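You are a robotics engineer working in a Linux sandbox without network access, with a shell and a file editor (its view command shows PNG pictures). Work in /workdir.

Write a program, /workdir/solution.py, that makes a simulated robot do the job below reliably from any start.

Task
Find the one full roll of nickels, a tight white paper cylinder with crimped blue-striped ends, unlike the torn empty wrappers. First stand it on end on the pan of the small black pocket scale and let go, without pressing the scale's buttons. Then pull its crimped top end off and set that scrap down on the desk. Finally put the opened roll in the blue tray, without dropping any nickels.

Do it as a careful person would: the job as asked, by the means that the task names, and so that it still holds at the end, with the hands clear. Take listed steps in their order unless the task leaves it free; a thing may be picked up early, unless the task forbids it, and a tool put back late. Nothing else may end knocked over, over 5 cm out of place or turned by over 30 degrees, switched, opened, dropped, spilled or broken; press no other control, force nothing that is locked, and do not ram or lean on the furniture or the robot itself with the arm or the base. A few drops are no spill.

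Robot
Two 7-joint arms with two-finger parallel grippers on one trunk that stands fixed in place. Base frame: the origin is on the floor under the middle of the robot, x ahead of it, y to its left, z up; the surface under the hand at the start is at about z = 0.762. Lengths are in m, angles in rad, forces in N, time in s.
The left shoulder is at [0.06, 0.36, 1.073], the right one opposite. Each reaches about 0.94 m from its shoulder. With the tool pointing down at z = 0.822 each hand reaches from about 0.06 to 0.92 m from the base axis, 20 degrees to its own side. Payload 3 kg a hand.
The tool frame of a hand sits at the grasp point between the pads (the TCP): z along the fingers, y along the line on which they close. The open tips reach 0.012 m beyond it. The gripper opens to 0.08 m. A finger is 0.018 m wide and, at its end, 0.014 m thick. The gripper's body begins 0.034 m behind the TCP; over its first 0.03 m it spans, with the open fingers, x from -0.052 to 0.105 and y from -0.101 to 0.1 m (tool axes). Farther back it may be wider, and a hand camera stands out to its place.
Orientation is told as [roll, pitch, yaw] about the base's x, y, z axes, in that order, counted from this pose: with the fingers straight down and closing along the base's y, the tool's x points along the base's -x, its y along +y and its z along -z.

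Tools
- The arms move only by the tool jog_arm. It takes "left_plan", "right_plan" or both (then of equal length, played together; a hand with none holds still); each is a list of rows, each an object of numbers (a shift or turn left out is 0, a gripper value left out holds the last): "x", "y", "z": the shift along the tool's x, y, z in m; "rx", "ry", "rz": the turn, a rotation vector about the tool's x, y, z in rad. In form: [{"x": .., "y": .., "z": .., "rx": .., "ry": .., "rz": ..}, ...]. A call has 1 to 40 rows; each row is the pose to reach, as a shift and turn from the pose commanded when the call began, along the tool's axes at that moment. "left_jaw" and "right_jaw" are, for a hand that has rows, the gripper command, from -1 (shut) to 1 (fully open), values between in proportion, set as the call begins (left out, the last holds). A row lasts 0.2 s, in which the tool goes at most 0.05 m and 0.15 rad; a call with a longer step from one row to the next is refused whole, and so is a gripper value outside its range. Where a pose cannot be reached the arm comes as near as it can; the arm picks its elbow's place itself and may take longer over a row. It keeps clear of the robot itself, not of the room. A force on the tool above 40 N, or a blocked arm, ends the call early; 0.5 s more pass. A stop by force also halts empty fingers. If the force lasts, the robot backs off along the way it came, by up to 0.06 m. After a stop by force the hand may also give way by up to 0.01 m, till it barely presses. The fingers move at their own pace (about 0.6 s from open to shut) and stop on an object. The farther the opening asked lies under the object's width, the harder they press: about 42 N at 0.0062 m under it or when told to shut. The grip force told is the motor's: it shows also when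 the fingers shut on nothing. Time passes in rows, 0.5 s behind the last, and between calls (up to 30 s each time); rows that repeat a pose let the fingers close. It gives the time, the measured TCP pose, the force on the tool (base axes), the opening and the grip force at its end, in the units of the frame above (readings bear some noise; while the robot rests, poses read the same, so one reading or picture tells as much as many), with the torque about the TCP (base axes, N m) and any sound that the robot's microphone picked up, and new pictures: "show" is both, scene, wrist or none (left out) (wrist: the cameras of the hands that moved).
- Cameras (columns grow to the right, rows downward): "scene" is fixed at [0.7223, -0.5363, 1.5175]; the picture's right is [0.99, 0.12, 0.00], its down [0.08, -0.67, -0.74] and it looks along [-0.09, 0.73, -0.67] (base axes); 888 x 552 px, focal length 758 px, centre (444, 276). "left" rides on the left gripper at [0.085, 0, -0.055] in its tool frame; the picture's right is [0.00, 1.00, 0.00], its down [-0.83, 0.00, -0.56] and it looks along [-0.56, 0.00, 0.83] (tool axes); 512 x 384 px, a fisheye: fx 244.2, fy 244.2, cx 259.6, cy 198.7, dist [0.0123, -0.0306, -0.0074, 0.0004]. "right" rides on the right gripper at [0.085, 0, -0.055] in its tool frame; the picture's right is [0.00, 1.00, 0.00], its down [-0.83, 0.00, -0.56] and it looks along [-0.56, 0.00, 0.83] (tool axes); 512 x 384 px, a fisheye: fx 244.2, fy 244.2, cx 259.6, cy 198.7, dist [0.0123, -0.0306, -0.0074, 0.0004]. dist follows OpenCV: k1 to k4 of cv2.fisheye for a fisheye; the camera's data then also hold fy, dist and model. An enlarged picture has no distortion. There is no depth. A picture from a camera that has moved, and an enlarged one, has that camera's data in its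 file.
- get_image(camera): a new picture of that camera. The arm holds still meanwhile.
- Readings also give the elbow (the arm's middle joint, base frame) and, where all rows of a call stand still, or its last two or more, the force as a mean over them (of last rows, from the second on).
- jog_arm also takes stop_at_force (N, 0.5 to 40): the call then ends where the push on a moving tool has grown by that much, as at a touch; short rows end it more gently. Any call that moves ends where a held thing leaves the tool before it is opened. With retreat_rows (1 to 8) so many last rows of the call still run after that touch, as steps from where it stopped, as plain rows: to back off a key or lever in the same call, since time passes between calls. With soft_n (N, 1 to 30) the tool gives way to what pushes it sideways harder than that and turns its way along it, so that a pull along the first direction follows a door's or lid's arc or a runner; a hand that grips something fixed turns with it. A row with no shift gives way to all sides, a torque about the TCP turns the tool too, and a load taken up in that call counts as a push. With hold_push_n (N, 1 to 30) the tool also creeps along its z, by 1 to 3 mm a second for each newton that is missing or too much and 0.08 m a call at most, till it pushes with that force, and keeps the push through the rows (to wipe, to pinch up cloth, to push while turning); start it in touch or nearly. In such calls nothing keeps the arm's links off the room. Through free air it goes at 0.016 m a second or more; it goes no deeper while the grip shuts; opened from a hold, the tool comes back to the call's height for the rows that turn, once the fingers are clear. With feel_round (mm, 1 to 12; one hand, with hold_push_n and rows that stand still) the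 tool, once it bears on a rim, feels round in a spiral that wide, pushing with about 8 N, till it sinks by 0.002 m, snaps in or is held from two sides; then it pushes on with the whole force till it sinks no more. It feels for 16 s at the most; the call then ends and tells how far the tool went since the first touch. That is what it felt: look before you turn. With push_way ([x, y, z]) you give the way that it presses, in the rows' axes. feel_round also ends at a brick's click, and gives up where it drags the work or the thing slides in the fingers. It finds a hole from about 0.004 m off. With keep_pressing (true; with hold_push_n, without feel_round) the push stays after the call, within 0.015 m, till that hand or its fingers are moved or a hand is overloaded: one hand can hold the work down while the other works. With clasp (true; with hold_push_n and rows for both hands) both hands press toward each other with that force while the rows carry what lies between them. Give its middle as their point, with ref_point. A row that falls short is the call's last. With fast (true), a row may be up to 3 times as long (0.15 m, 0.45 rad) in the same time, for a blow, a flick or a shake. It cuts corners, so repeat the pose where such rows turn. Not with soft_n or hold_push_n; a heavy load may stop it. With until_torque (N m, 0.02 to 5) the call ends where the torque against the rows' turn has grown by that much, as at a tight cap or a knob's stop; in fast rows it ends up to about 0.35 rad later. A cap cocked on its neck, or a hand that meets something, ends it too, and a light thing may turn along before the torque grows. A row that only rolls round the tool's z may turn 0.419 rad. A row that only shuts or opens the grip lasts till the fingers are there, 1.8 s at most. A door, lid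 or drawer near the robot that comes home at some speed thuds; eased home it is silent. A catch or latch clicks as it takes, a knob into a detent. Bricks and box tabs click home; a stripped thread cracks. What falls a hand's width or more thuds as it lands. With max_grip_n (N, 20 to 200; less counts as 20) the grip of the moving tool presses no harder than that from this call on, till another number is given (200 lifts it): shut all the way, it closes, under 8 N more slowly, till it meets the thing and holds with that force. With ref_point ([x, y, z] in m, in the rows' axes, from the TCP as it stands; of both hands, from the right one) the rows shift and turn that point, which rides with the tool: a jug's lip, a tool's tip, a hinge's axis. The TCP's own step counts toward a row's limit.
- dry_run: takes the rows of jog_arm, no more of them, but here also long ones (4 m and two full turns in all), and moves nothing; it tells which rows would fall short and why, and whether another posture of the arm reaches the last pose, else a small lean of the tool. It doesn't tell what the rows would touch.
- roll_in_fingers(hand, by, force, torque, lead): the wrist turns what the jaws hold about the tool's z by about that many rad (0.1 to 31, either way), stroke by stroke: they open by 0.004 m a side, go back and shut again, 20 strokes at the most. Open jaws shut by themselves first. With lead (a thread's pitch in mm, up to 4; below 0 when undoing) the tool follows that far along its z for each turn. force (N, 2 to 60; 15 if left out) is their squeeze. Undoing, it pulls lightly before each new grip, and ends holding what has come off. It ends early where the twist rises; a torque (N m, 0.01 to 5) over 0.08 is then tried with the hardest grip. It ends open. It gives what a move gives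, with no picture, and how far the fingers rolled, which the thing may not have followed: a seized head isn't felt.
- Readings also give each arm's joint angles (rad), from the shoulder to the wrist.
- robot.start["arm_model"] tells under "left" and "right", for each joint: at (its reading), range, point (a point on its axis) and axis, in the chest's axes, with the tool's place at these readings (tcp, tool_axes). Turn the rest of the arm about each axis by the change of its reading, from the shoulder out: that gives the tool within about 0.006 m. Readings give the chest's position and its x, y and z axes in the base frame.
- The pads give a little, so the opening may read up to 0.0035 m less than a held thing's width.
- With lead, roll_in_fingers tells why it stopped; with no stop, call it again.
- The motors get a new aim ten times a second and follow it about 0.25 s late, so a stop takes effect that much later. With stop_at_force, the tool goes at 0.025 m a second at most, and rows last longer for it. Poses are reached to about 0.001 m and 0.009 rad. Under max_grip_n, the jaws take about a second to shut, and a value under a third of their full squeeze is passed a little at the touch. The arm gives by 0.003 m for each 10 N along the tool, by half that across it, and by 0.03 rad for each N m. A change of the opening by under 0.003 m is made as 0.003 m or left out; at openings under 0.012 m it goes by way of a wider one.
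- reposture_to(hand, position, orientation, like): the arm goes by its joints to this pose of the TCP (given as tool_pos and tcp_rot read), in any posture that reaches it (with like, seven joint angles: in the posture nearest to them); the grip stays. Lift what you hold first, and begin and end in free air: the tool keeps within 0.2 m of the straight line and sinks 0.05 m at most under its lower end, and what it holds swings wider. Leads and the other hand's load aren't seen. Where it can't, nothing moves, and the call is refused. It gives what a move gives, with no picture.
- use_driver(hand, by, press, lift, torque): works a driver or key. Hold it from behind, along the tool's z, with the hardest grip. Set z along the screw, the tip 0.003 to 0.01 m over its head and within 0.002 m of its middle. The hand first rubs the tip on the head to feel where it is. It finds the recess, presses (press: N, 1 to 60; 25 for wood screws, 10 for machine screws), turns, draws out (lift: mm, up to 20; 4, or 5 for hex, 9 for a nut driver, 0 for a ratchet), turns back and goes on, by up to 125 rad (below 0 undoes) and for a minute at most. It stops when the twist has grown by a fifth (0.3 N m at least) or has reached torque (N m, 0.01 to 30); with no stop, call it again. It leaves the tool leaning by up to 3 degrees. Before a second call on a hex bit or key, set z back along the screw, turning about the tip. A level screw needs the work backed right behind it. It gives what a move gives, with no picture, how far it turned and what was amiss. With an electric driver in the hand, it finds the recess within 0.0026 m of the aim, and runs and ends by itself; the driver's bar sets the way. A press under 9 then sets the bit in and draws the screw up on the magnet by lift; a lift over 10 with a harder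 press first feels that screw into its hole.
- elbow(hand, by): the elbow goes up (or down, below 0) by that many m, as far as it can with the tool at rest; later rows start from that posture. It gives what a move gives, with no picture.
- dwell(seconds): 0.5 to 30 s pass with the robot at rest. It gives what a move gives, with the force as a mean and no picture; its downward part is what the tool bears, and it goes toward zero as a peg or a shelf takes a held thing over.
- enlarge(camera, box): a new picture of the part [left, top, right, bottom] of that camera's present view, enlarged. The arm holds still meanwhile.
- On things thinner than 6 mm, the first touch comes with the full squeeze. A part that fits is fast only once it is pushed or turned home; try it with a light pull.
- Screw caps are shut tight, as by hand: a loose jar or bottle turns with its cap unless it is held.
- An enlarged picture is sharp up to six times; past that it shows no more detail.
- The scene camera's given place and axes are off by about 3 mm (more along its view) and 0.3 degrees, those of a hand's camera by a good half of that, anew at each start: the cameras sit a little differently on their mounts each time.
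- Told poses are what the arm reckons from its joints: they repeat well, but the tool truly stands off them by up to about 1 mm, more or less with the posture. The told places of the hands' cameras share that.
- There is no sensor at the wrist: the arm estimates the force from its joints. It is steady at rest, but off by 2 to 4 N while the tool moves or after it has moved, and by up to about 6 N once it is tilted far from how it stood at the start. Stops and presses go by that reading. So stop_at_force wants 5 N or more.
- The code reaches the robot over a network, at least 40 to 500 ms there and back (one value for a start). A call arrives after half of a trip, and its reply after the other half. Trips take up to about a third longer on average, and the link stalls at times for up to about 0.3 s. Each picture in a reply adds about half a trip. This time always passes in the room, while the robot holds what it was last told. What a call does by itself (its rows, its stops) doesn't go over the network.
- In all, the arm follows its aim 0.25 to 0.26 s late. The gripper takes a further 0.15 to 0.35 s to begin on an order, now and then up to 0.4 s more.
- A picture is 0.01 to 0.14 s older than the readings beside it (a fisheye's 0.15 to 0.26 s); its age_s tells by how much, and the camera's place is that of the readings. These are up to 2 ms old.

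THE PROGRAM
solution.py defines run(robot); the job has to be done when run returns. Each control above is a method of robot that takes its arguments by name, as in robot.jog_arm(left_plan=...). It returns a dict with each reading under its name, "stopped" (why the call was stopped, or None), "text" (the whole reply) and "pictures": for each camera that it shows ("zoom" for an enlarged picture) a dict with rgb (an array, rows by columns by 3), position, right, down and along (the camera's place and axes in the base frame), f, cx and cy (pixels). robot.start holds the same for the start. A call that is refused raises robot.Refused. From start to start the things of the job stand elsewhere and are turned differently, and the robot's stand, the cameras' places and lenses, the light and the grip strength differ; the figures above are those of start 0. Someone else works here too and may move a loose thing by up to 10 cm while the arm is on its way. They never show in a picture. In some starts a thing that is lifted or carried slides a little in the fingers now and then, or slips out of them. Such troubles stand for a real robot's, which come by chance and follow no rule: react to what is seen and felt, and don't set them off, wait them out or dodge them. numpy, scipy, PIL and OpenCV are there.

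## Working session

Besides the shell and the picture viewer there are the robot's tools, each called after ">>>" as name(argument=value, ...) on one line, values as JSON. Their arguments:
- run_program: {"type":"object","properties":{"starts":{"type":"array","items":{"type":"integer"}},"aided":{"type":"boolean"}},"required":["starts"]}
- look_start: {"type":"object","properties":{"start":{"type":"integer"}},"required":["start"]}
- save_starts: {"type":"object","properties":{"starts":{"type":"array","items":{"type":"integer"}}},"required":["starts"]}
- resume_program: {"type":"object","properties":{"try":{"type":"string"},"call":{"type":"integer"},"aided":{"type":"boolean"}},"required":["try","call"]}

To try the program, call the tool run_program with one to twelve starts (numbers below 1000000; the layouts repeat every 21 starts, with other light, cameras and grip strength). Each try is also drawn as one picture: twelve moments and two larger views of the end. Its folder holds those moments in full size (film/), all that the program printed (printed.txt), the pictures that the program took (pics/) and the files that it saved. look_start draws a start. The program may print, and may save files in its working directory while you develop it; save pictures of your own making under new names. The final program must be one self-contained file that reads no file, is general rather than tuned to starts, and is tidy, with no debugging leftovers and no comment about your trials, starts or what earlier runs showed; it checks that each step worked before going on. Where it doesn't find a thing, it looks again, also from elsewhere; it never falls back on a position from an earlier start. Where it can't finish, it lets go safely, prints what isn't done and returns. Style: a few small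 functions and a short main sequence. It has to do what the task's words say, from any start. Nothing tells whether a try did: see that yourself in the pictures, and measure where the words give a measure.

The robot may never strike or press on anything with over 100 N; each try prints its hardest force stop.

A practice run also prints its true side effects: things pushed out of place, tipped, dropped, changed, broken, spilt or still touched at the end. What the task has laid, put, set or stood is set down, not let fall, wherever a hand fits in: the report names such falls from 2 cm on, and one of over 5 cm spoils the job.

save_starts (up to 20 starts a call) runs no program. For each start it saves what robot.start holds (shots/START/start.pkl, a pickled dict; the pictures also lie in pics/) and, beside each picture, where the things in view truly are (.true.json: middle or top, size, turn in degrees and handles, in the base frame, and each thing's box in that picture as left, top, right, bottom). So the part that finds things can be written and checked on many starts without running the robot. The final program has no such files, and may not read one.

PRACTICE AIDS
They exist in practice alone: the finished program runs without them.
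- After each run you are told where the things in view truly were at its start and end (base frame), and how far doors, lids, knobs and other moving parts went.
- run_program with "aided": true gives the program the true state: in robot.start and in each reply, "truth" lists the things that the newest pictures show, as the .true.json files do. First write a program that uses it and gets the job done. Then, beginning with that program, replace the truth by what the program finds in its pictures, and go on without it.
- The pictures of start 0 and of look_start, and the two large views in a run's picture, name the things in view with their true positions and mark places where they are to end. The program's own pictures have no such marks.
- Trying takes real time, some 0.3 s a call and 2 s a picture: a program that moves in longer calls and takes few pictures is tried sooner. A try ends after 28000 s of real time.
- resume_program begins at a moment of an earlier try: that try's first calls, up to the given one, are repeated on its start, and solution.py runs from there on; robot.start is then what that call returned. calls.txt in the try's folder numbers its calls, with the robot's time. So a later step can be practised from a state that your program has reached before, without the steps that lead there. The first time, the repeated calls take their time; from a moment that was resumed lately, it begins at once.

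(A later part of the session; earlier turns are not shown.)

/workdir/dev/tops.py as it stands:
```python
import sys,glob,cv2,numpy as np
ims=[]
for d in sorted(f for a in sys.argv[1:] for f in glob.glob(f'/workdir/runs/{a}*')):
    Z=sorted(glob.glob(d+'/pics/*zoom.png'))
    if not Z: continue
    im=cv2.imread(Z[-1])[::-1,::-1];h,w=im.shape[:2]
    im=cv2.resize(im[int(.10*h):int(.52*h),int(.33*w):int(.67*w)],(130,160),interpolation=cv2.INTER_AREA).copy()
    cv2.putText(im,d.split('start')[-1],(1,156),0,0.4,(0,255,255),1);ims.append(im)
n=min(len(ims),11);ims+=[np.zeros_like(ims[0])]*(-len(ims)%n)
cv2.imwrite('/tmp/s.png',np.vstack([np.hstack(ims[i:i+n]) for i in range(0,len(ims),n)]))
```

>>> run_program(starts=[592746,452845,873476,597306,299884,624587,39927,593194,52151,27561,500482,925985])

```text
start 592746: the program ran to its end; ended at 97 s after 71 calls; force stops 0; side effects: none; picture: runs/064_start592746/film.png
truly, at the start (base frame, m): nickel roll middle [0.873, -0.057, 0.803], turned -90.0 degrees; scale pan top [0.75, 0.17, 0.78], turned -90.0 degrees; coin tray middle [0.55, -0.023, 0.776], turned -88.0 degrees; nickel middle [0.648, -0.251, 0.763], turned -90.0 degrees; focus ring middle [0.788, 0.34, 0.896], turned to 0.0 degrees (shut 0.0, open 180.0); nickel middle [0.651, -0.187, 0.763], turned -10.0 degrees; nickel middle [0.649, -0.163, 0.763], turned -5.0 degrees; nickel middle [0.65, -0.31, 0.763], turned -80.0 degrees; nickel middle [0.648, -0.136, 0.763], turned -12.0 degrees; scale power button middle [0.678, 0.198, 0.775], slid to -0.0 (shut 0.0, open 0.002); nickel middle [0.646, -0.11, 0.763], turned -20.0 degrees; nickel middle [0.644, -0.086, 0.763], turned -15.0 degrees; nickel middle [0.65, -0.377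, 0.763], turned -100.0 degrees; coin microscope middle [0.8, 0.34, 0.896], turned -90.0 degrees; scale tare button middle [0.678, 0.142, 0.775], slid to -0.0 (shut 0.0, open 0.002); coin case lid middle [0.569, 0.485, 0.785], turned to -0.0 degrees (shut 0.0, open 105.0)
truly, at the end (base frame, m): nickel roll middle [0.548, -0.014, 0.807], turned -23.0 degrees; scale pan top [0.75, 0.17, 0.78], turned -90.0 degrees; coin tray middle [0.55, -0.023, 0.776], turned -88.0 degrees; nickel middle [0.644, -0.086, 0.763], turned -15.0 degrees; nickel middle [0.646, -0.11, 0.763], turned -20.0 degrees; nickel middle [0.648, -0.136, 0.763], turned -12.0 degrees; nickel middle [0.649, -0.163, 0.763], turned -5.0 degrees; nickel middle [0.651, -0.187, 0.763], turned -10.0 degrees; crimped wrapper end middle [0.5, 0.205, 0.767], turned -22.0 degrees; scale tare button middle [0.678, 0.142, 0.775], slid to -0.0 (shut 0.0, open 0.002); scale power button middle [0.678, 0.198, 0.775], slid to -0.0 (shut 0.0, open 0.002); nickel middle [0.648, -0.251, 0.763], turned -90.0 degrees; pocket scale middle [0.73, 0.17, 0.767], turned -90.0 degrees; scale pan middle [0.75, 0.17, 0.779], slid to 0.0 (shut 0.0, open 0.003); nickel middle [0.65, -0.31, 0.763], turned -80.0 degrees; microscope power button middle [0.742, 0.285, 0.777], slid to -0.0 (shut 0.0, open 0.002)
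truly, parts that move: focus ring turns from 0 (shut) to 180 (open) degrees: 0 at the start, 0 to 0 on the way, 0 at the end; scale power button slides from 0 (shut) to 2 (open) mm: -0 at the start, -0 to -0 on the way, -0 at the end; scale tare button slides from 0 (shut) to 2 (open) mm: -0 at the start, -0 to -0 on the way, -0 at the end; coin case lid turns from 0 (shut) to 105 (open) degrees: -0 at the start, -0 to -0 on the way, -0 at the end; scale pan slides from 0 (shut) to 3 (open) mm: 0 at the start, 0 to 3 on the way, 0 at the end; microscope power button slides from 0 (shut) to 2 (open) mm: -0 at the start, -0 to -0 on the way, -0 at the end; large loupe lens turns from 0 (shut) to -170 (open) degrees: -145 at the start, -145 to -145 on the way, -145 at the end
Done.

start 452845: the program ran to its end; ended at 102 s after 71 calls; force stops 0; side effects: none; picture: runs/064_start452845/film.png
truly, at the start (base frame, m): nickel roll middle [0.873, -0.107, 0.803], turned -90.0 degrees; scale pan top [0.75, 0.12, 0.78], turned -90.0 degrees; coin tray middle [0.541, -0.167, 0.776], turned 3.0 degrees; focus ring middle [0.788, 0.29, 0.896], turned to 0.0 degrees (shut 0.0, open 180.0); coin microscope middle [0.8, 0.29, 0.896], turned -90.0 degrees; scale power button middle [0.678, 0.148, 0.775], slid to -0.0 (shut 0.0, open 0.002); scale tare button middle [0.678, 0.092, 0.775], slid to -0.0 (shut 0.0, open 0.002); microscope power button middle [0.742, 0.235, 0.777], slid to -0.0 (shut 0.0, open 0.002); scale pan middle [0.75, 0.12, 0.779], slid to 0.0 (shut 0.0, open 0.003); pocket scale middle [0.73, 0.12, 0.767], turned -90.0 degrees; nickel middle [0.648, -0.301, 0.763], turned -90.0 degrees; nickel middle [0.65, -0.36, 0.763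], turned -80.0 degrees; nickel middle [0.65, -0.237, 0.763], turned -10.0 degrees; nickel middle [0.65, -0.427, 0.763], turned -100.0 degrees; nickel middle [0.649, -0.213, 0.763], turned -5.0 degrees; nickel middle [0.649, -0.45, 0.763], turned -75.0 degrees
truly, at the end (base frame, m): nickel roll middle [0.537, -0.163, 0.807], turned -17.0 degrees; scale pan top [0.75, 0.12, 0.78], turned -90.0 degrees; coin tray middle [0.541, -0.167, 0.776], turned 3.0 degrees; nickel middle [0.649, -0.213, 0.763], turned -5.0 degrees; nickel middle [0.648, -0.186, 0.763], turned -12.0 degrees; nickel middle [0.65, -0.237, 0.763], turned -10.0 degrees; nickel middle [0.646, -0.16, 0.763], turned -20.0 degrees; nickel middle [0.644, -0.136, 0.763], turned -15.0 degrees; nickel middle [0.648, -0.301, 0.763], turned -90.0 degrees; nickel middle [0.65, -0.36, 0.763], turned -80.0 degrees; scale tare button middle [0.678, 0.092, 0.775], slid to -0.0 (shut 0.0, open 0.002); large loupe lens middle [0.734, -0.337, 0.771], turned to -145.0 degrees (shut 0.0, open -170.0); folding loupe middle [0.72, -0.369, 0.771], turned -90.0 degrees; small loupe lens middle [0.713, -0.378, 0.771], turned to -0.0 degrees (shut 0.0, open -170.0); nickel middle [0.65, -0.427, 0.763], turned -100.0 degrees; scale power button middle [0.678, 0.148, 0.775], slid to -0.0 (shut 0.0, open 0.002)
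truly, parts that move: focus ring turns from 0 (shut) to 180 (open) degrees: 0 at the start, 0 to 0 on the way, 0 at the end; scale power button slides from 0 (shut) to 2 (open) mm: -0 at the start, -0 to -0 on the way, -0 at the end; scale tare button slides from 0 (shut) to 2 (open) mm: -0 at the start, -0 to -0 on the way, -0 at the end; microscope power button slides from 0 (shut) to 2 (open) mm: -0 at the start, -0 to -0 on the way, -0 at the end; scale pan slides from 0 (shut) to 3 (open) mm: 0 at the start, 0 to 2.9 on the way, 0 at the end; coin case lid turns from 0 (shut) to 105 (open) degrees: -0 at the start, -0 to -0 on the way, -0 at the end; large loupe lens turns from 0 (shut) to -170 (open) degrees: -145 at the start, -145 to -145 on the way, -145 at the end; small loupe lens turns from 0 (shut) to -170 (open) degrees: -0 at the start, -0 to -0 on the way, -0 at the end
Done.

start 873476: the program ran to its end; ended at 103 s after 71 calls; force stops 0; side effects: none; picture: runs/064_start873476/film.png
truly, at the start (base frame, m): nickel roll middle [0.873, -0.057, 0.803], turned -90.0 degrees; scale pan top [0.75, 0.17, 0.78], turned -90.0 degrees; coin tray middle [0.531, -0.128, 0.776], turned 83.0 degrees; focus ring middle [0.788, 0.34, 0.896], turned to 0.0 degrees (shut 0.0, open 180.0); scale power button middle [0.678, 0.198, 0.775], slid to -0.0 (shut 0.0, open 0.002); coin microscope middle [0.8, 0.34, 0.896], turned -90.0 degrees; scale tare button middle [0.678, 0.142, 0.775], slid to -0.0 (shut 0.0, open 0.002); microscope power button middle [0.742, 0.285, 0.777], slid to -0.0 (shut 0.0, open 0.002); scale pan middle [0.75, 0.17, 0.779], slid to 0.0 (shut 0.0, open 0.003); pocket scale middle [0.73, 0.17, 0.767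], turned -90.0 degrees; nickel middle [0.648, -0.251, 0.763], turned -90.0 degrees; nickel middle [0.65, -0.31, 0.763], turned -80.0 degrees; nickel middle [0.651, -0.187, 0.763], turned -10.0 degrees; nickel middle [0.649, -0.163, 0.763], turned -5.0 degrees; small loupe lens middle [0.713, -0.328, 0.771], turned to -0.0 degrees (shut 0.0, open -170.0); nickel middle [0.65, -0.377, 0.763], turned -100.0 degrees
truly, at the end (base frame, m): nickel roll middle [0.529, -0.119, 0.806], turned -21.0 degrees; scale pan top [0.75, 0.17, 0.78], turned -90.0 degrees; coin tray middle [0.531, -0.128, 0.776], turned 83.0 degrees; nickel middle [0.649, -0.163, 0.763], turned -5.0 degrees; nickel middle [0.651, -0.187, 0.763], turned -10.0 degrees; nickel middle [0.648, -0.136, 0.763], turned -12.0 degrees; nickel middle [0.646, -0.11, 0.763], turned -20.0 degrees; nickel middle [0.644, -0.086, 0.763], turned -15.0 degrees; nickel middle [0.648, -0.251, 0.763], turned -90.0 degrees; nickel middle [0.65, -0.31, 0.763], turned -80.0 degrees; large loupe lens middle [0.734, -0.287, 0.771], turned to -145.0 degrees (shut 0.0, open -170.0); scale tare button middle [0.678, 0.142, 0.775], slid to -0.0 (shut 0.0, open 0.002); crimped wrapper end middle [0.5, 0.205, 0.767], turned -19.0 degrees; folding loupe middle [0.72, -0.319, 0.771], turned -90.0 degrees; small loupe lens middle [0.713, -0.328, 0.771], turned to -0.0 degrees (shut 0.0, open -170.0); nickel middle [0.65, -0.377, 0.763], turned -100.0 degrees
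truly, parts that move: focus ring turns from 0 (shut) to 180 (open) degrees: 0 at the start, 0 to 0 on the way, 0 at the end; scale power button slides from 0 (shut) to 2 (open) mm: -0 at the start, -0 to -0 on the way, -0 at the end; scale tare button slides from 0 (shut) to 2 (open) mm: -0 at the start, -0 to -0 on the way, -0 at the end; microscope power button slides from 0 (shut) to 2 (open) mm: -0 at the start, -0 to -0 on the way, -0 at the end; scale pan slides from 0 (shut) to 3 (open) mm: 0 at the start, 0 to 2.7 on the way, 0 at the end; small loupe lens turns from 0 (shut) to -170 (open) degrees: -0 at the start, -0 to -0 on the way, -0 at the end; coin case lid turns from 0 (shut) to 105 (open) degrees: -0 at the start, -0 to -0 on the way, -0 at the end; large loupe lens turns from 0 (shut) to -170 (open) degrees: -145 at the start, -145 to -145 on the way, -145 at the end
Done.

start 597306: the program ran to its end; ended at 122 s after 73 calls; force stops 0; side effects: none; picture: runs/064_start597306/film.png
truly, at the start (base frame, m): nickel roll middle [0.873, -0.007, 0.803], turned -90.0 degrees; scale pan top [0.75, 0.22, 0.78], turned -90.0 degrees; coin tray middle [0.54, -0.068, 0.776], turned 99.0 degrees; focus ring middle [0.788, 0.39, 0.896], turned to 0.0 degrees (shut 0.0, open 180.0); scale power button middle [0.678, 0.248, 0.775], slid to -0.0 (shut 0.0, open 0.002); coin microscope middle [0.8, 0.39, 0.896], turned -90.0 degrees; scale tare button middle [0.678, 0.192, 0.775], slid to -0.0 (shut 0.0, open 0.002); microscope power button middle [0.742, 0.335, 0.777], slid to -0.0 (shut 0.0, open 0.002); pocket scale middle [0.73, 0.22, 0.767], turned -90.0 degrees; scale pan middle [0.75, 0.22, 0.779], slid to 0.0 (shut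 0.0, open 0.003); nickel middle [0.602, 0.519, 0.773], turned -70.0 degrees; coin case lid middle [0.569, 0.535, 0.785], turned to -0.0 degrees (shut 0.0, open 105.0); nickel middle [0.648, -0.201, 0.763], turned -90.0 degrees; coin case middle [0.57, 0.535, 0.77], turned -90.0 degrees; nickel middle [0.651, -0.137, 0.763], turned -10.0 degrees; nickel middle [0.65, -0.26, 0.763], turned -80.0 degrees
truly, at the end (base frame, m): nickel roll middle [0.539, -0.058, 0.806], turned -26.0 degrees; scale pan top [0.75, 0.22, 0.78], turned -90.0 degrees; coin tray middle [0.54, -0.068, 0.776], turned 99.0 degrees; nickel middle [0.649, -0.113, 0.763], turned -5.0 degrees; nickel middle [0.648, -0.086, 0.763], turned -12.0 degrees; nickel middle [0.651, -0.137, 0.763], turned -10.0 degrees; nickel middle [0.646, -0.06, 0.763], turned -20.0 degrees; nickel middle [0.644, -0.036, 0.763], turned -15.0 degrees; nickel middle [0.648, -0.201, 0.763], turned -90.0 degrees; nickel middle [0.65, -0.26, 0.763], turned -80.0 degrees; large loupe lens middle [0.734, -0.237, 0.771], turned to -145.0 degrees (shut 0.0, open -170.0); folding loupe middle [0.72, -0.269, 0.771], turned -90.0 degrees; small loupe lens middle [0.713, -0.278, 0.771], turned to -0.0 degrees (shut 0.0, open -170.0); nickel middle [0.65, -0.327, 0.763], turned -100.0 degrees; crimped wrapper end middle [0.5, 0.203, 0.767], turned -26.0 degrees; nickel middle [0.649, -0.35, 0.763], turned -75.0 degrees
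truly, parts that move: focus ring turns from 0 (shut) to 180 (open) degrees: 0 at the start, 0 to 0 on the way, 0 at the end; scale power button slides from 0 (shut) to 2 (open) mm: -0 at the start, -0 to -0 on the way, -0 at the end; scale tare button slides from 0 (shut) to 2 (open) mm: -0 at the start, -0 to -0 on the way, -0 at the end; microscope power button slides from 0 (shut) to 2 (open) mm: -0 at the start, -0 to -0 on the way, -0 at the end; scale pan slides from 0 (shut) to 3 (open) mm: 0 at the start, 0 to 2.9 on the way, 0 at the end; coin case lid turns from 0 (shut) to 105 (open) degrees: -0 at the start, -0 to -0 on the way, -0 at the end; small loupe lens turns from 0 (shut) to -170 (open) degrees: -0 at the start, -0 to -0 on the way, -0 at the end; large loupe lens turns from 0 (shut) to -170 (open) degrees: -145 at the start, -145 to -145 on the way, -145 at the end
Done.

start 299884: the program ran to its end; ended at 101 s after 71 calls; force stops 0; side effects: none; picture: runs/064_start299884/film.png
truly, at the start (base frame, m): nickel roll middle [0.873, -0.106, 0.803], turned -90.0 degrees; scale pan top [0.75, 0.12, 0.78], turned -90.0 degrees; coin tray middle [0.555, -0.197, 0.776], turned -76.0 degrees; focus ring middle [0.788, 0.29, 0.896], turned to 0.0 degrees (shut 0.0, open 180.0); scale power button middle [0.678, 0.148, 0.775], slid to -0.0 (shut 0.0, open 0.002); scale tare button middle [0.678, 0.092, 0.775], slid to -0.0 (shut 0.0, open 0.002); nickel middle [0.648, -0.301, 0.763], turned -90.0 degrees; nickel middle [0.651, -0.36, 0.763], turned -80.0 degrees; nickel middle [0.651, -0.237, 0.763], turned -10.0 degrees; nickel middle [0.65, -0.427, 0.763], turned -100.0 degrees; pocket scale middle [0.73, 0.12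, 0.767], turned -90.0 degrees; scale pan middle [0.75, 0.12, 0.779], slid to 0.0 (shut 0.0, open 0.003); coin microscope middle [0.8, 0.29, 0.896], turned -90.0 degrees; nickel middle [0.649, -0.212, 0.763], turned -5.0 degrees; nickel middle [0.649, -0.45, 0.763], turned -75.0 degrees; microscope power button middle [0.742, 0.235, 0.777], slid to -0.0 (shut 0.0, open 0.002)
truly, at the end (base frame, m): nickel roll middle [0.554, -0.186, 0.806], turned -18.0 degrees; scale pan top [0.75, 0.12, 0.78], turned -90.0 degrees; coin tray middle [0.555, -0.197, 0.776], turned -76.0 degrees; nickel middle [0.651, -0.237, 0.763], turned -10.0 degrees; nickel middle [0.649, -0.212, 0.763], turned -5.0 degrees; nickel middle [0.648, -0.186, 0.763], turned -12.0 degrees; nickel middle [0.648, -0.301, 0.763], turned -90.0 degrees; nickel middle [0.646, -0.16, 0.763], turned -20.0 degrees; nickel middle [0.644, -0.136, 0.763], turned -15.0 degrees; nickel middle [0.651, -0.36, 0.763], turned -80.0 degrees; large loupe lens middle [0.734, -0.337, 0.771], turned to -145.0 degrees (shut 0.0, open -170.0); folding loupe middle [0.72, -0.369, 0.771], turned -90.0 degrees; small loupe lens middle [0.713, -0.378, 0.771], turned to -0.0 degrees (shut 0.0, open -170.0); nickel middle [0.65, -0.427, 0.763], turned -100.0 degrees; scale tare button middle [0.678, 0.092, 0.775], slid to -0.0 (shut 0.0, open 0.002); nickel middle [0.649, -0.45, 0.763], turned -75.0 degrees
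truly, parts that move: focus ring turns from 0 (shut) to 180 (open) degrees: 0 at the start, 0 to 0 on the way, 0 at the end; scale power button slides from 0 (shut) to 2 (open) mm: -0 at the start, -0 to -0 on the way, -0 at the end; scale tare button slides from 0 (shut) to 2 (open) mm: -0 at the start, -0 to -0 on the way, -0 at the end; scale pan slides from 0 (shut) to 3 (open) mm: 0 at the start, 0 to 3 on the way, 0 at the end; microscope power button slides from 0 (shut) to 2 (open) mm: -0 at the start, -0 to -0 on the way, -0 at the end; coin case lid turns from 0 (shut) to 105 (open) degrees: -0 at the start, -0 to -0 on the way, -0 at the end; large loupe lens turns from 0 (shut) to -170 (open) degrees: -145 at the start, -145 to -145 on the way, -145 at the end; small loupe lens turns from 0 (shut) to -170 (open) degrees: -0 at the start, -0 to -0 on the way, -0 at the end
Done.

start 624587: the program ran to its end; ended at 102 s after 72 calls; force stops 0; side effects: none; picture: runs/064_start624587/film.png
truly, at the start (base frame, m): nickel roll middle [0.873, -0.057, 0.803], turned -90.0 degrees; scale pan top [0.75, 0.17, 0.78], turned -90.0 degrees; coin tray middle [0.554, -0.141, 0.776], turned -3.0 degrees; focus ring middle [0.788, 0.34, 0.896], turned to 0.0 degrees (shut 0.0, open 180.0); coin microscope middle [0.8, 0.34, 0.896], turned -90.0 degrees; scale power button middle [0.678, 0.198, 0.775], slid to -0.0 (shut 0.0, open 0.002); scale tare button middle [0.678, 0.142, 0.775], slid to -0.0 (shut 0.0, open 0.002); scale pan middle [0.75, 0.17, 0.779], slid to 0.0 (shut 0.0, open 0.003); pocket scale middle [0.73, 0.17, 0.767], turned -90.0 degrees; microscope power button middle [0.742, 0.285, 0.777], slid to -0.0 (shut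 0.0, open 0.002); nickel middle [0.651, -0.187, 0.763], turned -10.0 degrees; nickel middle [0.649, -0.163, 0.763], turned -5.0 degrees; nickel middle [0.648, -0.136, 0.763], turned -12.0 degrees; nickel middle [0.648, -0.251, 0.763], turned -90.0 degrees; nickel middle [0.646, -0.11, 0.763], turned -20.0 degrees; nickel middle [0.644, -0.086, 0.763], turned -15.0 degrees
truly, at the end (base frame, m): nickel roll middle [0.553, -0.135, 0.807], turned -22.0 degrees; scale pan top [0.75, 0.17, 0.78], turned -90.0 degrees; coin tray middle [0.554, -0.141, 0.776], turned -3.0 degrees; nickel middle [0.651, -0.187, 0.763], turned -10.0 degrees; nickel middle [0.649, -0.163, 0.763], turned -5.0 degrees; nickel middle [0.648, -0.136, 0.763], turned -12.0 degrees; nickel middle [0.648, -0.251, 0.763], turned -90.0 degrees; nickel middle [0.646, -0.11, 0.763], turned -20.0 degrees; nickel middle [0.644, -0.086, 0.763], turned -15.0 degrees; nickel middle [0.65, -0.31, 0.763], turned -80.0 degrees; large loupe lens middle [0.734, -0.287, 0.771], turned to -145.0 degrees (shut 0.0, open -170.0); folding loupe middle [0.72, -0.319, 0.771], turned -90.0 degrees; small loupe lens middle [0.713, -0.328, 0.771], turned to -0.0 degrees (shut 0.0, open -170.0); nickel middle [0.65, -0.377, 0.763], turned -100.0 degrees; scale tare button middle [0.678, 0.142, 0.775], slid to -0.0 (shut 0.0, open 0.002); nickel middle [0.649, -0.4, 0.763], turned -75.0 degrees
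truly, parts that move: focus ring turns from 0 (shut) to 180 (open) degrees: 0 at the start, 0 to 0 on the way, 0 at the end; scale power button slides from 0 (shut) to 2 (open) mm: -0 at the start, -0 to -0 on the way, -0 at the end; scale tare button slides from 0 (shut) to 2 (open) mm: -0 at the start, -0 to -0 on the way, -0 at the end; scale pan slides from 0 (shut) to 3 (open) mm: 0 at the start, 0 to 3.1 on the way, 0 at the end; microscope power button slides from 0 (shut) to 2 (open) mm: -0 at the start, -0 to -0 on the way, -0 at the end; coin case lid turns from 0 (shut) to 105 (open) degrees: -0 at the start, -0 to -0 on the way, -0 at the end; large loupe lens turns from 0 (shut) to -170 (open) degrees: -145 at the start, -145 to -145 on the way, -145 at the end; small loupe lens turns from 0 (shut) to -170 (open) degrees: -0 at the start, -0 to -0 on the way, -0 at the end
Done.

start 39927: the program ran to its end; ended at 107 s after 72 calls; force stops 0; side effects: none; picture: runs/064_start39927/film.png
truly, at the start (base frame, m): nickel roll middle [0.873, -0.057, 0.803], turned -90.0 degrees; scale pan top [0.75, 0.17, 0.78], turned -90.0 degrees; coin tray middle [0.584, -0.014, 0.777], turned 174.0 degrees; focus ring middle [0.788, 0.34, 0.896], turned to 0.0 degrees (shut 0.0, open 180.0); coin microscope middle [0.8, 0.34, 0.896], turned -90.0 degrees; scale power button middle [0.678, 0.198, 0.775], slid to -0.0 (shut 0.0, open 0.002); scale tare button middle [0.678, 0.142, 0.775], slid to -0.0 (shut 0.0, open 0.002); scale pan middle [0.75, 0.17, 0.779], slid to 0.0 (shut 0.0, open 0.003); pocket scale middle [0.73, 0.17, 0.767], turned -90.0 degrees; microscope power button middle [0.742, 0.285, 0.777], slid to -0.0 (shut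 0.0, open 0.002); nickel middle [0.648, -0.251, 0.763], turned -90.0 degrees; nickel middle [0.651, -0.187, 0.763], turned -10.0 degrees; nickel middle [0.649, -0.163, 0.763], turned -5.0 degrees; nickel middle [0.65, -0.31, 0.763], turned -80.0 degrees; nickel middle [0.648, -0.136, 0.763], turned -12.0 degrees; nickel middle [0.646, -0.11, 0.763], turned -20.0 degrees
truly, at the end (base frame, m): nickel roll middle [0.585, -0.002, 0.807], turned -21.0 degrees; scale pan top [0.75, 0.17, 0.78], turned -90.0 degrees; coin tray middle [0.584, -0.014, 0.777], turned 174.0 degrees; nickel middle [0.644, -0.086, 0.763], turned -15.0 degrees; nickel middle [0.646, -0.11, 0.763], turned -20.0 degrees; nickel middle [0.648, -0.136, 0.763], turned -12.0 degrees; nickel middle [0.649, -0.163, 0.763], turned -5.0 degrees; nickel middle [0.651, -0.187, 0.763], turned -10.0 degrees; scale tare button middle [0.678, 0.142, 0.775], slid to -0.0 (shut 0.0, open 0.002); scale power button middle [0.678, 0.198, 0.775], slid to -0.0 (shut 0.0, open 0.002); crimped wrapper end middle [0.5, 0.202, 0.767], turned -21.0 degrees; pocket scale middle [0.73, 0.17, 0.767], turned -90.0 degrees; nickel middle [0.648, -0.251, 0.763], turned -90.0 degrees; scale pan middle [0.75, 0.17, 0.779], slid to 0.0 (shut 0.0, open 0.003); microscope power button middle [0.742, 0.285, 0.777], slid to -0.0 (shut 0.0, open 0.002); focus ring middle [0.788, 0.34, 0.896], turned to 0.0 degrees (shut 0.0, open 180.0)
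truly, parts that move: focus ring turns from 0 (shut) to 180 (open) degrees: 0 at the start, 0 to 0 on the way, 0 at the end; scale power button slides from 0 (shut) to 2 (open) mm: -0 at the start, -0 to -0 on the way, -0 at the end; scale tare button slides from 0 (shut) to 2 (open) mm: -0 at the start, -0 to -0 on the way, -0 at the end; scale pan slides from 0 (shut) to 3 (open) mm: 0 at the start, 0 to 3 on the way, 0 at the end; microscope power button slides from 0 (shut) to 2 (open) mm: -0 at the start, -0 to -0 on the way, -0 at the end; coin case lid turns from 0 (shut) to 105 (open) degrees: -0 at the start, -0 to -0 on the way, -0 at the end; large loupe lens turns from 0 (shut) to -170 (open) degrees: -145 at the start, -145 to -145 on the way, -145 at the end
Done.

start 593194: the program ran to its end; ended at 116 s after 71 calls; force stops 0; side effects: none; picture: runs/064_start593194/film.png
truly, at the start (base frame, m): nickel roll middle [0.873, -0.007, 0.803], turned -90.0 degrees; scale pan top [0.75, 0.22, 0.78], turned -90.0 degrees; coin tray middle [0.548, -0.01, 0.776], turned 44.0 degrees; focus ring middle [0.788, 0.39, 0.896], turned to 0.0 degrees (shut 0.0, open 180.0); coin microscope middle [0.8, 0.39, 0.896], turned -90.0 degrees; nickel middle [0.648, -0.201, 0.763], turned -90.0 degrees; scale power button middle [0.678, 0.248, 0.775], slid to -0.0 (shut 0.0, open 0.002); nickel middle [0.65, -0.26, 0.763], turned -80.0 degrees; nickel middle [0.651, -0.137, 0.763], turned -10.0 degrees; nickel middle [0.649, -0.113, 0.763], turned -5.0 degrees; scale tare button middle [0.678, 0.192, 0.775], slid to -0.0 (shut 0.0, open 0.002); microscope power button middle [0.742, 0.335, 0.777], slid to -0.0 (shut 0.0, open 0.002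); nickel middle [0.648, -0.086, 0.763], turned -12.0 degrees; small loupe lens middle [0.713, -0.278, 0.771], turned to -0.0 degrees (shut 0.0, open -170.0); nickel middle [0.65, -0.327, 0.763], turned -100.0 degrees; folding loupe middle [0.72, -0.269, 0.771], turned -90.0 degrees
truly, at the end (base frame, m): nickel roll middle [0.546, -0.004, 0.807], turned -30.0 degrees; scale pan top [0.75, 0.22, 0.78], turned -90.0 degrees; coin tray middle [0.548, -0.01, 0.776], turned 44.0 degrees; nickel middle [0.644, -0.036, 0.763], turned -15.0 degrees; nickel middle [0.646, -0.06, 0.763], turned -20.0 degrees; nickel middle [0.648, -0.086, 0.763], turned -12.0 degrees; nickel middle [0.649, -0.113, 0.763], turned -5.0 degrees; nickel middle [0.651, -0.137, 0.763], turned -10.0 degrees; crimped wrapper end middle [0.5, 0.202, 0.767], turned -27.0 degrees; nickel middle [0.648, -0.201, 0.763], turned -90.0 degrees; scale tare button middle [0.678, 0.192, 0.775], slid to -0.0 (shut 0.0, open 0.002); scale power button middle [0.678, 0.248, 0.775], slid to -0.0 (shut 0.0, open 0.002); pocket scale middle [0.73, 0.22, 0.767], turned -90.0 degrees; scale pan middle [0.75, 0.22, 0.779], slid to 0.0 (shut 0.0, open 0.003); large loupe lens middle [0.734, -0.237, 0.771], turned to -145.0 degrees (shut 0.0, open -170.0); folding loupe middle [0.72, -0.269, 0.771], turned -90.0 degrees
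truly, parts that move: focus ring turns from 0 (shut) to 180 (open) degrees: 0 at the start, 0 to 0 on the way, 0 at the end; scale power button slides from 0 (shut) to 2 (open) mm: -0 at the start, -0 to -0 on the way, -0 at the end; scale tare button slides from 0 (shut) to 2 (open) mm: -0 at the start, -0 to -0 on the way, -0 at the end; microscope power button slides from 0 (shut) to 2 (open) mm: -0 at the start, -0 to -0 on the way, -0 at the end; small loupe lens turns from 0 (shut) to -170 (open) degrees: -0 at the start, -0 to -0 on the way, -0 at the end; large loupe lens turns from 0 (shut) to -170 (open) degrees: -145 at the start, -145 to -145 on the way, -145 at the end; coin case lid turns from 0 (shut) to 105 (open) degrees: -0 at the start, -0 to -0 on the way, -0 at the end; scale pan slides from 0 (shut) to 3 (open) mm: 0 at the start, 0 to 2.8 on the way, 0 at the end
Done.

start 52151: the program ran to its end; ended at 110 s after 71 calls; force stops 0; side effects: none; picture: runs/064_start52151/film.png
truly, at the start (base frame, m): nickel roll middle [0.873, -0.007, 0.803], turned -90.0 degrees; scale pan top [0.75, 0.22, 0.78], turned -90.0 degrees; coin tray middle [0.561, -0.055, 0.776], turned -91.0 degrees; nickel middle [0.648, -0.201, 0.763], turned -90.0 degrees; nickel middle [0.65, -0.26, 0.763], turned -80.0 degrees; nickel middle [0.651, -0.137, 0.763], turned -10.0 degrees; nickel middle [0.649, -0.113, 0.763], turned -5.0 degrees; nickel middle [0.648, -0.086, 0.763], turned -12.0 degrees; nickel middle [0.65, -0.327, 0.763], turned -100.0 degrees; nickel middle [0.646, -0.06, 0.763], turned -20.0 degrees; nickel middle [0.649, -0.35, 0.763], turned -75.0 degrees; small loupe lens middle [0.713, -0.278, 0.771], turned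 to -0.0 degrees (shut 0.0, open -170.0); nickel middle [0.644, -0.036, 0.763], turned -15.0 degrees; folding loupe middle [0.72, -0.269, 0.771], turned -90.0 degrees; nickel middle [0.649, -0.373, 0.763], turned -85.0 degrees; large loupe lens middle [0.734, -0.237, 0.771], turned to -145.0 degrees (shut 0.0, open -170.0)
truly, at the end (base frame, m): nickel roll middle [0.562, -0.047, 0.807], turned -26.0 degrees; scale pan top [0.75, 0.22, 0.78], turned -90.0 degrees; coin tray middle [0.561, -0.055, 0.776], turned -91.0 degrees; nickel middle [0.648, -0.086, 0.763], turned -12.0 degrees; nickel middle [0.649, -0.113, 0.763], turned -5.0 degrees; nickel middle [0.646, -0.06, 0.763], turned -20.0 degrees; nickel middle [0.651, -0.137, 0.763], turned -10.0 degrees; nickel middle [0.644, -0.036, 0.763], turned -15.0 degrees; nickel middle [0.648, -0.201, 0.763], turned -90.0 degrees; nickel middle [0.65, -0.26, 0.763], turned -80.0 degrees; crimped wrapper end middle [0.5, 0.206, 0.767], turned -28.0 degrees; scale tare button middle [0.678, 0.192, 0.775], slid to -0.0 (shut 0.0, open 0.002); large loupe lens middle [0.734, -0.237, 0.771], turned to -145.0 degrees (shut 0.0, open -170.0); folding loupe middle [0.72, -0.269, 0.771], turned -90.0 degrees; small loupe lens middle [0.713, -0.278, 0.771], turned to -0.0 degrees (shut 0.0, open -170.0); scale power button middle [0.678, 0.248, 0.775], slid to -0.0 (shut 0.0, open 0.002)
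truly, parts that move: small loupe lens turns from 0 (shut) to -170 (open) degrees: -0 at the start, -0 to -0 on the way, -0 at the end; large loupe lens turns from 0 (shut) to -170 (open) degrees: -145 at the start, -145 to -145 on the way, -145 at the end; scale power button slides from 0 (shut) to 2 (open) mm: -0 at the start, -0 to -0 on the way, -0 at the end; focus ring turns from 0 (shut) to 180 (open) degrees: 0 at the start, 0 to 0 on the way, 0 at the end; scale tare button slides from 0 (shut) to 2 (open) mm: -0 at the start, -0 to -0 on the way, -0 at the end; coin case lid turns from 0 (shut) to 105 (open) degrees: -0 at the start, -0 to -0 on the way, -0 at the end; microscope power button slides from 0 (shut) to 2 (open) mm: -0 at the start, -0 to -0 on the way, -0 at the end; scale pan slides from 0 (shut) to 3 (open) mm: 0 at the start, 0 to 3.1 on the way, 0 at the end
Done.

start 27561: the program ran to its end; ended at 93 s after 71 calls; force stops 0; side effects: none; picture: runs/064_start27561/film.png
truly, at the start (base frame, m): nickel roll middle [0.873, -0.057, 0.803], turned -90.0 degrees; scale pan top [0.75, 0.17, 0.78], turned -90.0 degrees; coin tray middle [0.553, -0.051, 0.776], turned -17.0 degrees; focus ring middle [0.788, 0.34, 0.896], turned to 0.0 degrees (shut 0.0, open 180.0); coin microscope middle [0.8, 0.34, 0.896], turned -90.0 degrees; scale power button middle [0.678, 0.198, 0.775], slid to -0.0 (shut 0.0, open 0.002); microscope power button middle [0.742, 0.285, 0.777], slid to -0.0 (shut 0.0, open 0.002); scale tare button middle [0.678, 0.142, 0.775], slid to -0.0 (shut 0.0, open 0.002); nickel middle [0.602, 0.469, 0.773], turned -70.0 degrees; coin case lid middle [0.569, 0.485, 0.785], turned to -0.0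 degrees (shut 0.0, open 105.0); scale pan middle [0.75, 0.17, 0.779], slid to 0.0 (shut 0.0, open 0.003); pocket scale middle [0.73, 0.17, 0.767], turned -90.0 degrees; coin case middle [0.57, 0.485, 0.77], turned -90.0 degrees; nickel middle [0.602, 0.501, 0.773], turned -80.0 degrees; nickel middle [0.648, -0.251, 0.763], turned -90.0 degrees; nickel middle [0.65, -0.31, 0.763], turned -80.0 degrees
truly, at the end (base frame, m): nickel roll middle [0.552, -0.044, 0.807], turned -21.0 degrees; scale pan top [0.75, 0.17, 0.78], turned -90.0 degrees; coin tray middle [0.553, -0.051, 0.776], turned -17.0 degrees; nickel middle [0.644, -0.086, 0.763], turned -15.0 degrees; nickel middle [0.646, -0.11, 0.763], turned -20.0 degrees; nickel middle [0.648, -0.136, 0.763], turned -12.0 degrees; nickel middle [0.649, -0.163, 0.763], turned -5.0 degrees; nickel middle [0.651, -0.187, 0.763], turned -10.0 degrees; crimped wrapper end middle [0.5, 0.205, 0.767], turned -21.0 degrees; nickel middle [0.648, -0.251, 0.763], turned -90.0 degrees; scale tare button middle [0.678, 0.142, 0.775], slid to -0.0 (shut 0.0, open 0.002); scale power button middle [0.678, 0.198, 0.775], slid to -0.0 (shut 0.0, open 0.002); nickel middle [0.65, -0.31, 0.763], turned -80.0 degrees; pocket scale middle [0.73, 0.17, 0.767], turned -90.0 degrees; scale pan middle [0.75, 0.17, 0.779], slid to 0.0 (shut 0.0, open 0.003); large loupe lens middle [0.734, -0.287, 0.771], turned to -145.0 degrees (shut 0.0, open -170.0)
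truly, parts that move: focus ring turns from 0 (shut) to 180 (open) degrees: 0 at the start, 0 to 0 on the way, 0 at the end; scale power button slides from 0 (shut) to 2 (open) mm: -0 at the start, -0 to -0 on the way, -0 at the end; microscope power button slides from 0 (shut) to 2 (open) mm: -0 at the start, -0 to -0 on the way, -0 at the end; scale tare button slides from 0 (shut) to 2 (open) mm: -0 at the start, -0 to -0 on the way, -0 at the end; coin case lid turns from 0 (shut) to 105 (open) degrees: -0 at the start, -0 to -0 on the way, -0 at the end; scale pan slides from 0 (shut) to 3 (open) mm: 0 at the start, 0 to 2.7 on the way, 0 at the end; large loupe lens turns from 0 (shut) to -170 (open) degrees: -145 at the start, -145 to -145 on the way, -145 at the end
Done.

start 500482: the program ran to its end; ended at 102 s after 73 calls; force stops 0; side effects: none; picture: runs/064_start500482/film.png
truly, at the start (base frame, m): nickel roll middle [0.873, -0.057, 0.803], turned -90.0 degrees; scale pan top [0.75, 0.17, 0.78], turned -90.0 degrees; coin tray middle [0.529, -0.037, 0.776], turned -91.0 degrees; nickel middle [0.651, -0.187, 0.763], turned -10.0 degrees; nickel middle [0.649, -0.163, 0.763], turned -5.0 degrees; nickel middle [0.648, -0.136, 0.763], turned -12.0 degrees; nickel middle [0.648, -0.251, 0.763], turned -90.0 degrees; nickel middle [0.646, -0.11, 0.763], turned -20.0 degrees; nickel middle [0.644, -0.086, 0.763], turned -15.0 degrees; focus ring middle [0.788, 0.34, 0.896], turned to 0.0 degrees (shut 0.0, open 180.0); scale power button middle [0.678, 0.198, 0.775], slid to -0.0 (shut 0.0, open 0.002); nickel middle [0.65, -0.31, 0.763], turned -80.0 degrees; scale tare button middle [0.678, 0.142, 0.775], slid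 to -0.0 (shut 0.0, open 0.002); large loupe lens middle [0.734, -0.287, 0.771], turned to -145.0 degrees (shut 0.0, open -170.0); small loupe lens middle [0.713, -0.328, 0.771], turned to -0.0 degrees (shut 0.0, open -170.0); folding loupe middle [0.72, -0.319, 0.771], turned -90.0 degrees
truly, at the end (base frame, m): nickel roll middle [0.528, -0.029, 0.806], turned -23.0 degrees; scale pan top [0.75, 0.17, 0.78], turned -90.0 degrees; coin tray middle [0.529, -0.037, 0.776], turned -91.0 degrees; nickel middle [0.644, -0.086, 0.763], turned -15.0 degrees; nickel middle [0.646, -0.11, 0.763], turned -20.0 degrees; nickel middle [0.648, -0.136, 0.763], turned -12.0 degrees; nickel middle [0.649, -0.163, 0.763], turned -5.0 degrees; nickel middle [0.651, -0.187, 0.763], turned -10.0 degrees; nickel middle [0.648, -0.251, 0.763], turned -90.0 degrees; crimped wrapper end middle [0.499, 0.203, 0.767], turned -23.0 degrees; scale tare button middle [0.678, 0.142, 0.775], slid to -0.0 (shut 0.0, open 0.002); nickel middle [0.65, -0.31, 0.763], turned -80.0 degrees; coin case lid middle [0.569, 0.485, 0.785], turned to -0.0 degrees (shut 0.0, open 105.0); focus ring middle [0.788, 0.34, 0.896], turned to 0.0 degrees (shut 0.0, open 180.0); large loupe lens middle [0.734, -0.287, 0.771], turned to -145.0 degrees (shut 0.0, open -170.0); nickel middle [0.602, 0.469, 0.773], turned -70.0 degrees
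truly, parts that move: focus ring turns from 0 (shut) to 180 (open) degrees: 0 at the start, 0 to 0 on the way, 0 at the end; scale power button slides from 0 (shut) to 2 (open) mm: -0 at the start, -0 to -0 on the way, -0 at the end; scale tare button slides from 0 (shut) to 2 (open) mm: -0 at the start, -0 to -0 on the way, -0 at the end; large loupe lens turns from 0 (shut) to -170 (open) degrees: -145 at the start, -145 to -145 on the way, -145 at the end; small loupe lens turns from 0 (shut) to -170 (open) degrees: -0 at the start, -0 to -0 on the way, -0 at the end; coin case lid turns from 0 (shut) to 105 (open) degrees: -0 at the start, -0 to -0 on the way, -0 at the end; microscope power button slides from 0 (shut) to 2 (open) mm: -0 at the start, -0 to -0 on the way, -0 at the end; scale pan slides from 0 (shut) to 3 (open) mm: 0 at the start, 0 to 2.7 on the way, 0 at the end
Done.

start 925985: the program ran to its end; ended at 102 s after 71 calls; force stops 0; side effects: none; picture: runs/064_start925985/film.png
truly, at the start (base frame, m): nickel roll middle [0.873, -0.056, 0.803], turned -90.0 degrees; scale pan top [0.75, 0.17, 0.78], turned -90.0 degrees; coin tray middle [0.551, -0.02, 0.776], turned -93.0 degrees; focus ring middle [0.788, 0.34, 0.896], turned to 0.0 degrees (shut 0.0, open 180.0); coin microscope middle [0.8, 0.34, 0.896], turned -90.0 degrees; scale power button middle [0.678, 0.198, 0.775], slid to -0.0 (shut 0.0, open 0.002); microscope power button middle [0.742, 0.285, 0.777], slid to -0.0 (shut 0.0, open 0.002); scale tare button middle [0.678, 0.142, 0.775], slid to -0.0 (shut 0.0, open 0.002); scale pan middle [0.75, 0.17, 0.779], slid to 0.0 (shut 0.0, open 0.003); pocket scale middle [0.73, 0.17, 0.767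], turned -90.0 degrees; nickel middle [0.648, -0.251, 0.763], turned -90.0 degrees; nickel middle [0.651, -0.31, 0.763], turned -80.0 degrees; nickel middle [0.65, -0.377, 0.763], turned -100.0 degrees; nickel middle [0.651, -0.187, 0.763], turned -10.0 degrees; small loupe lens middle [0.713, -0.328, 0.771], turned to -0.0 degrees (shut 0.0, open -170.0); folding loupe middle [0.72, -0.319, 0.771], turned -90.0 degrees
truly, at the end (base frame, m): nickel roll middle [0.548, -0.009, 0.807], turned -25.0 degrees; scale pan top [0.75, 0.17, 0.78], turned -90.0 degrees; coin tray middle [0.551, -0.02, 0.776], turned -93.0 degrees; nickel middle [0.644, -0.086, 0.763], turned -15.0 degrees; nickel middle [0.646, -0.11, 0.763], turned -20.0 degrees; nickel middle [0.648, -0.136, 0.763], turned -12.0 degrees; nickel middle [0.649, -0.162, 0.763], turned -5.0 degrees; crimped wrapper end middle [0.568, 0.205, 0.767], turned -25.0 degrees; nickel middle [0.651, -0.187, 0.763], turned -10.0 degrees; scale tare button middle [0.678, 0.142, 0.775], slid to -0.0 (shut 0.0, open 0.002); scale power button middle [0.678, 0.198, 0.775], slid to -0.0 (shut 0.0, open 0.002); nickel middle [0.648, -0.251, 0.763], turned -90.0 degrees; pocket scale middle [0.73, 0.17, 0.767], turned -90.0 degrees; scale pan middle [0.75, 0.17, 0.779], slid to 0.0 (shut 0.0, open 0.003); nickel middle [0.651, -0.31, 0.763], turned -80.0 degrees; microscope power button middle [0.742, 0.285, 0.777], slid to -0.0 (shut 0.0, open 0.002)
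truly, parts that move: focus ring turns from 0 (shut) to 180 (open) degrees: 0 at the start, 0 to 0 on the way, 0 at the end; scale power button slides from 0 (shut) to 2 (open) mm: -0 at the start, -0 to -0 on the way, -0 at the end; microscope power button slides from 0 (shut) to 2 (open) mm: -0 at the start, -0 to -0 on the way, -0 at the end; scale tare button slides from 0 (shut) to 2 (open) mm: -0 at the start, -0 to -0 on the way, -0 at the end; scale pan slides from 0 (shut) to 3 (open) mm: 0 at the start, 0 to 2.7 on the way, 0 at the end; small loupe lens turns from 0 (shut) to -170 (open) degrees: -0 at the start, -0 to -0 on the way, -0 at the end; coin case lid turns from 0 (shut) to 105 (open) degrees: -0 at the start, -0 to -0 on the way, -0 at the end; large loupe lens turns from 0 (shut) to -170 (open) degrees: -145 at the start, -145 to -145 on the way, -145 at the end
Done.
```

```bash
cd /workdir && python3 dev/tops.py 064; cat runs/064*/printed.txt | sort | uniq -c
```

```text
     12 Done.
```

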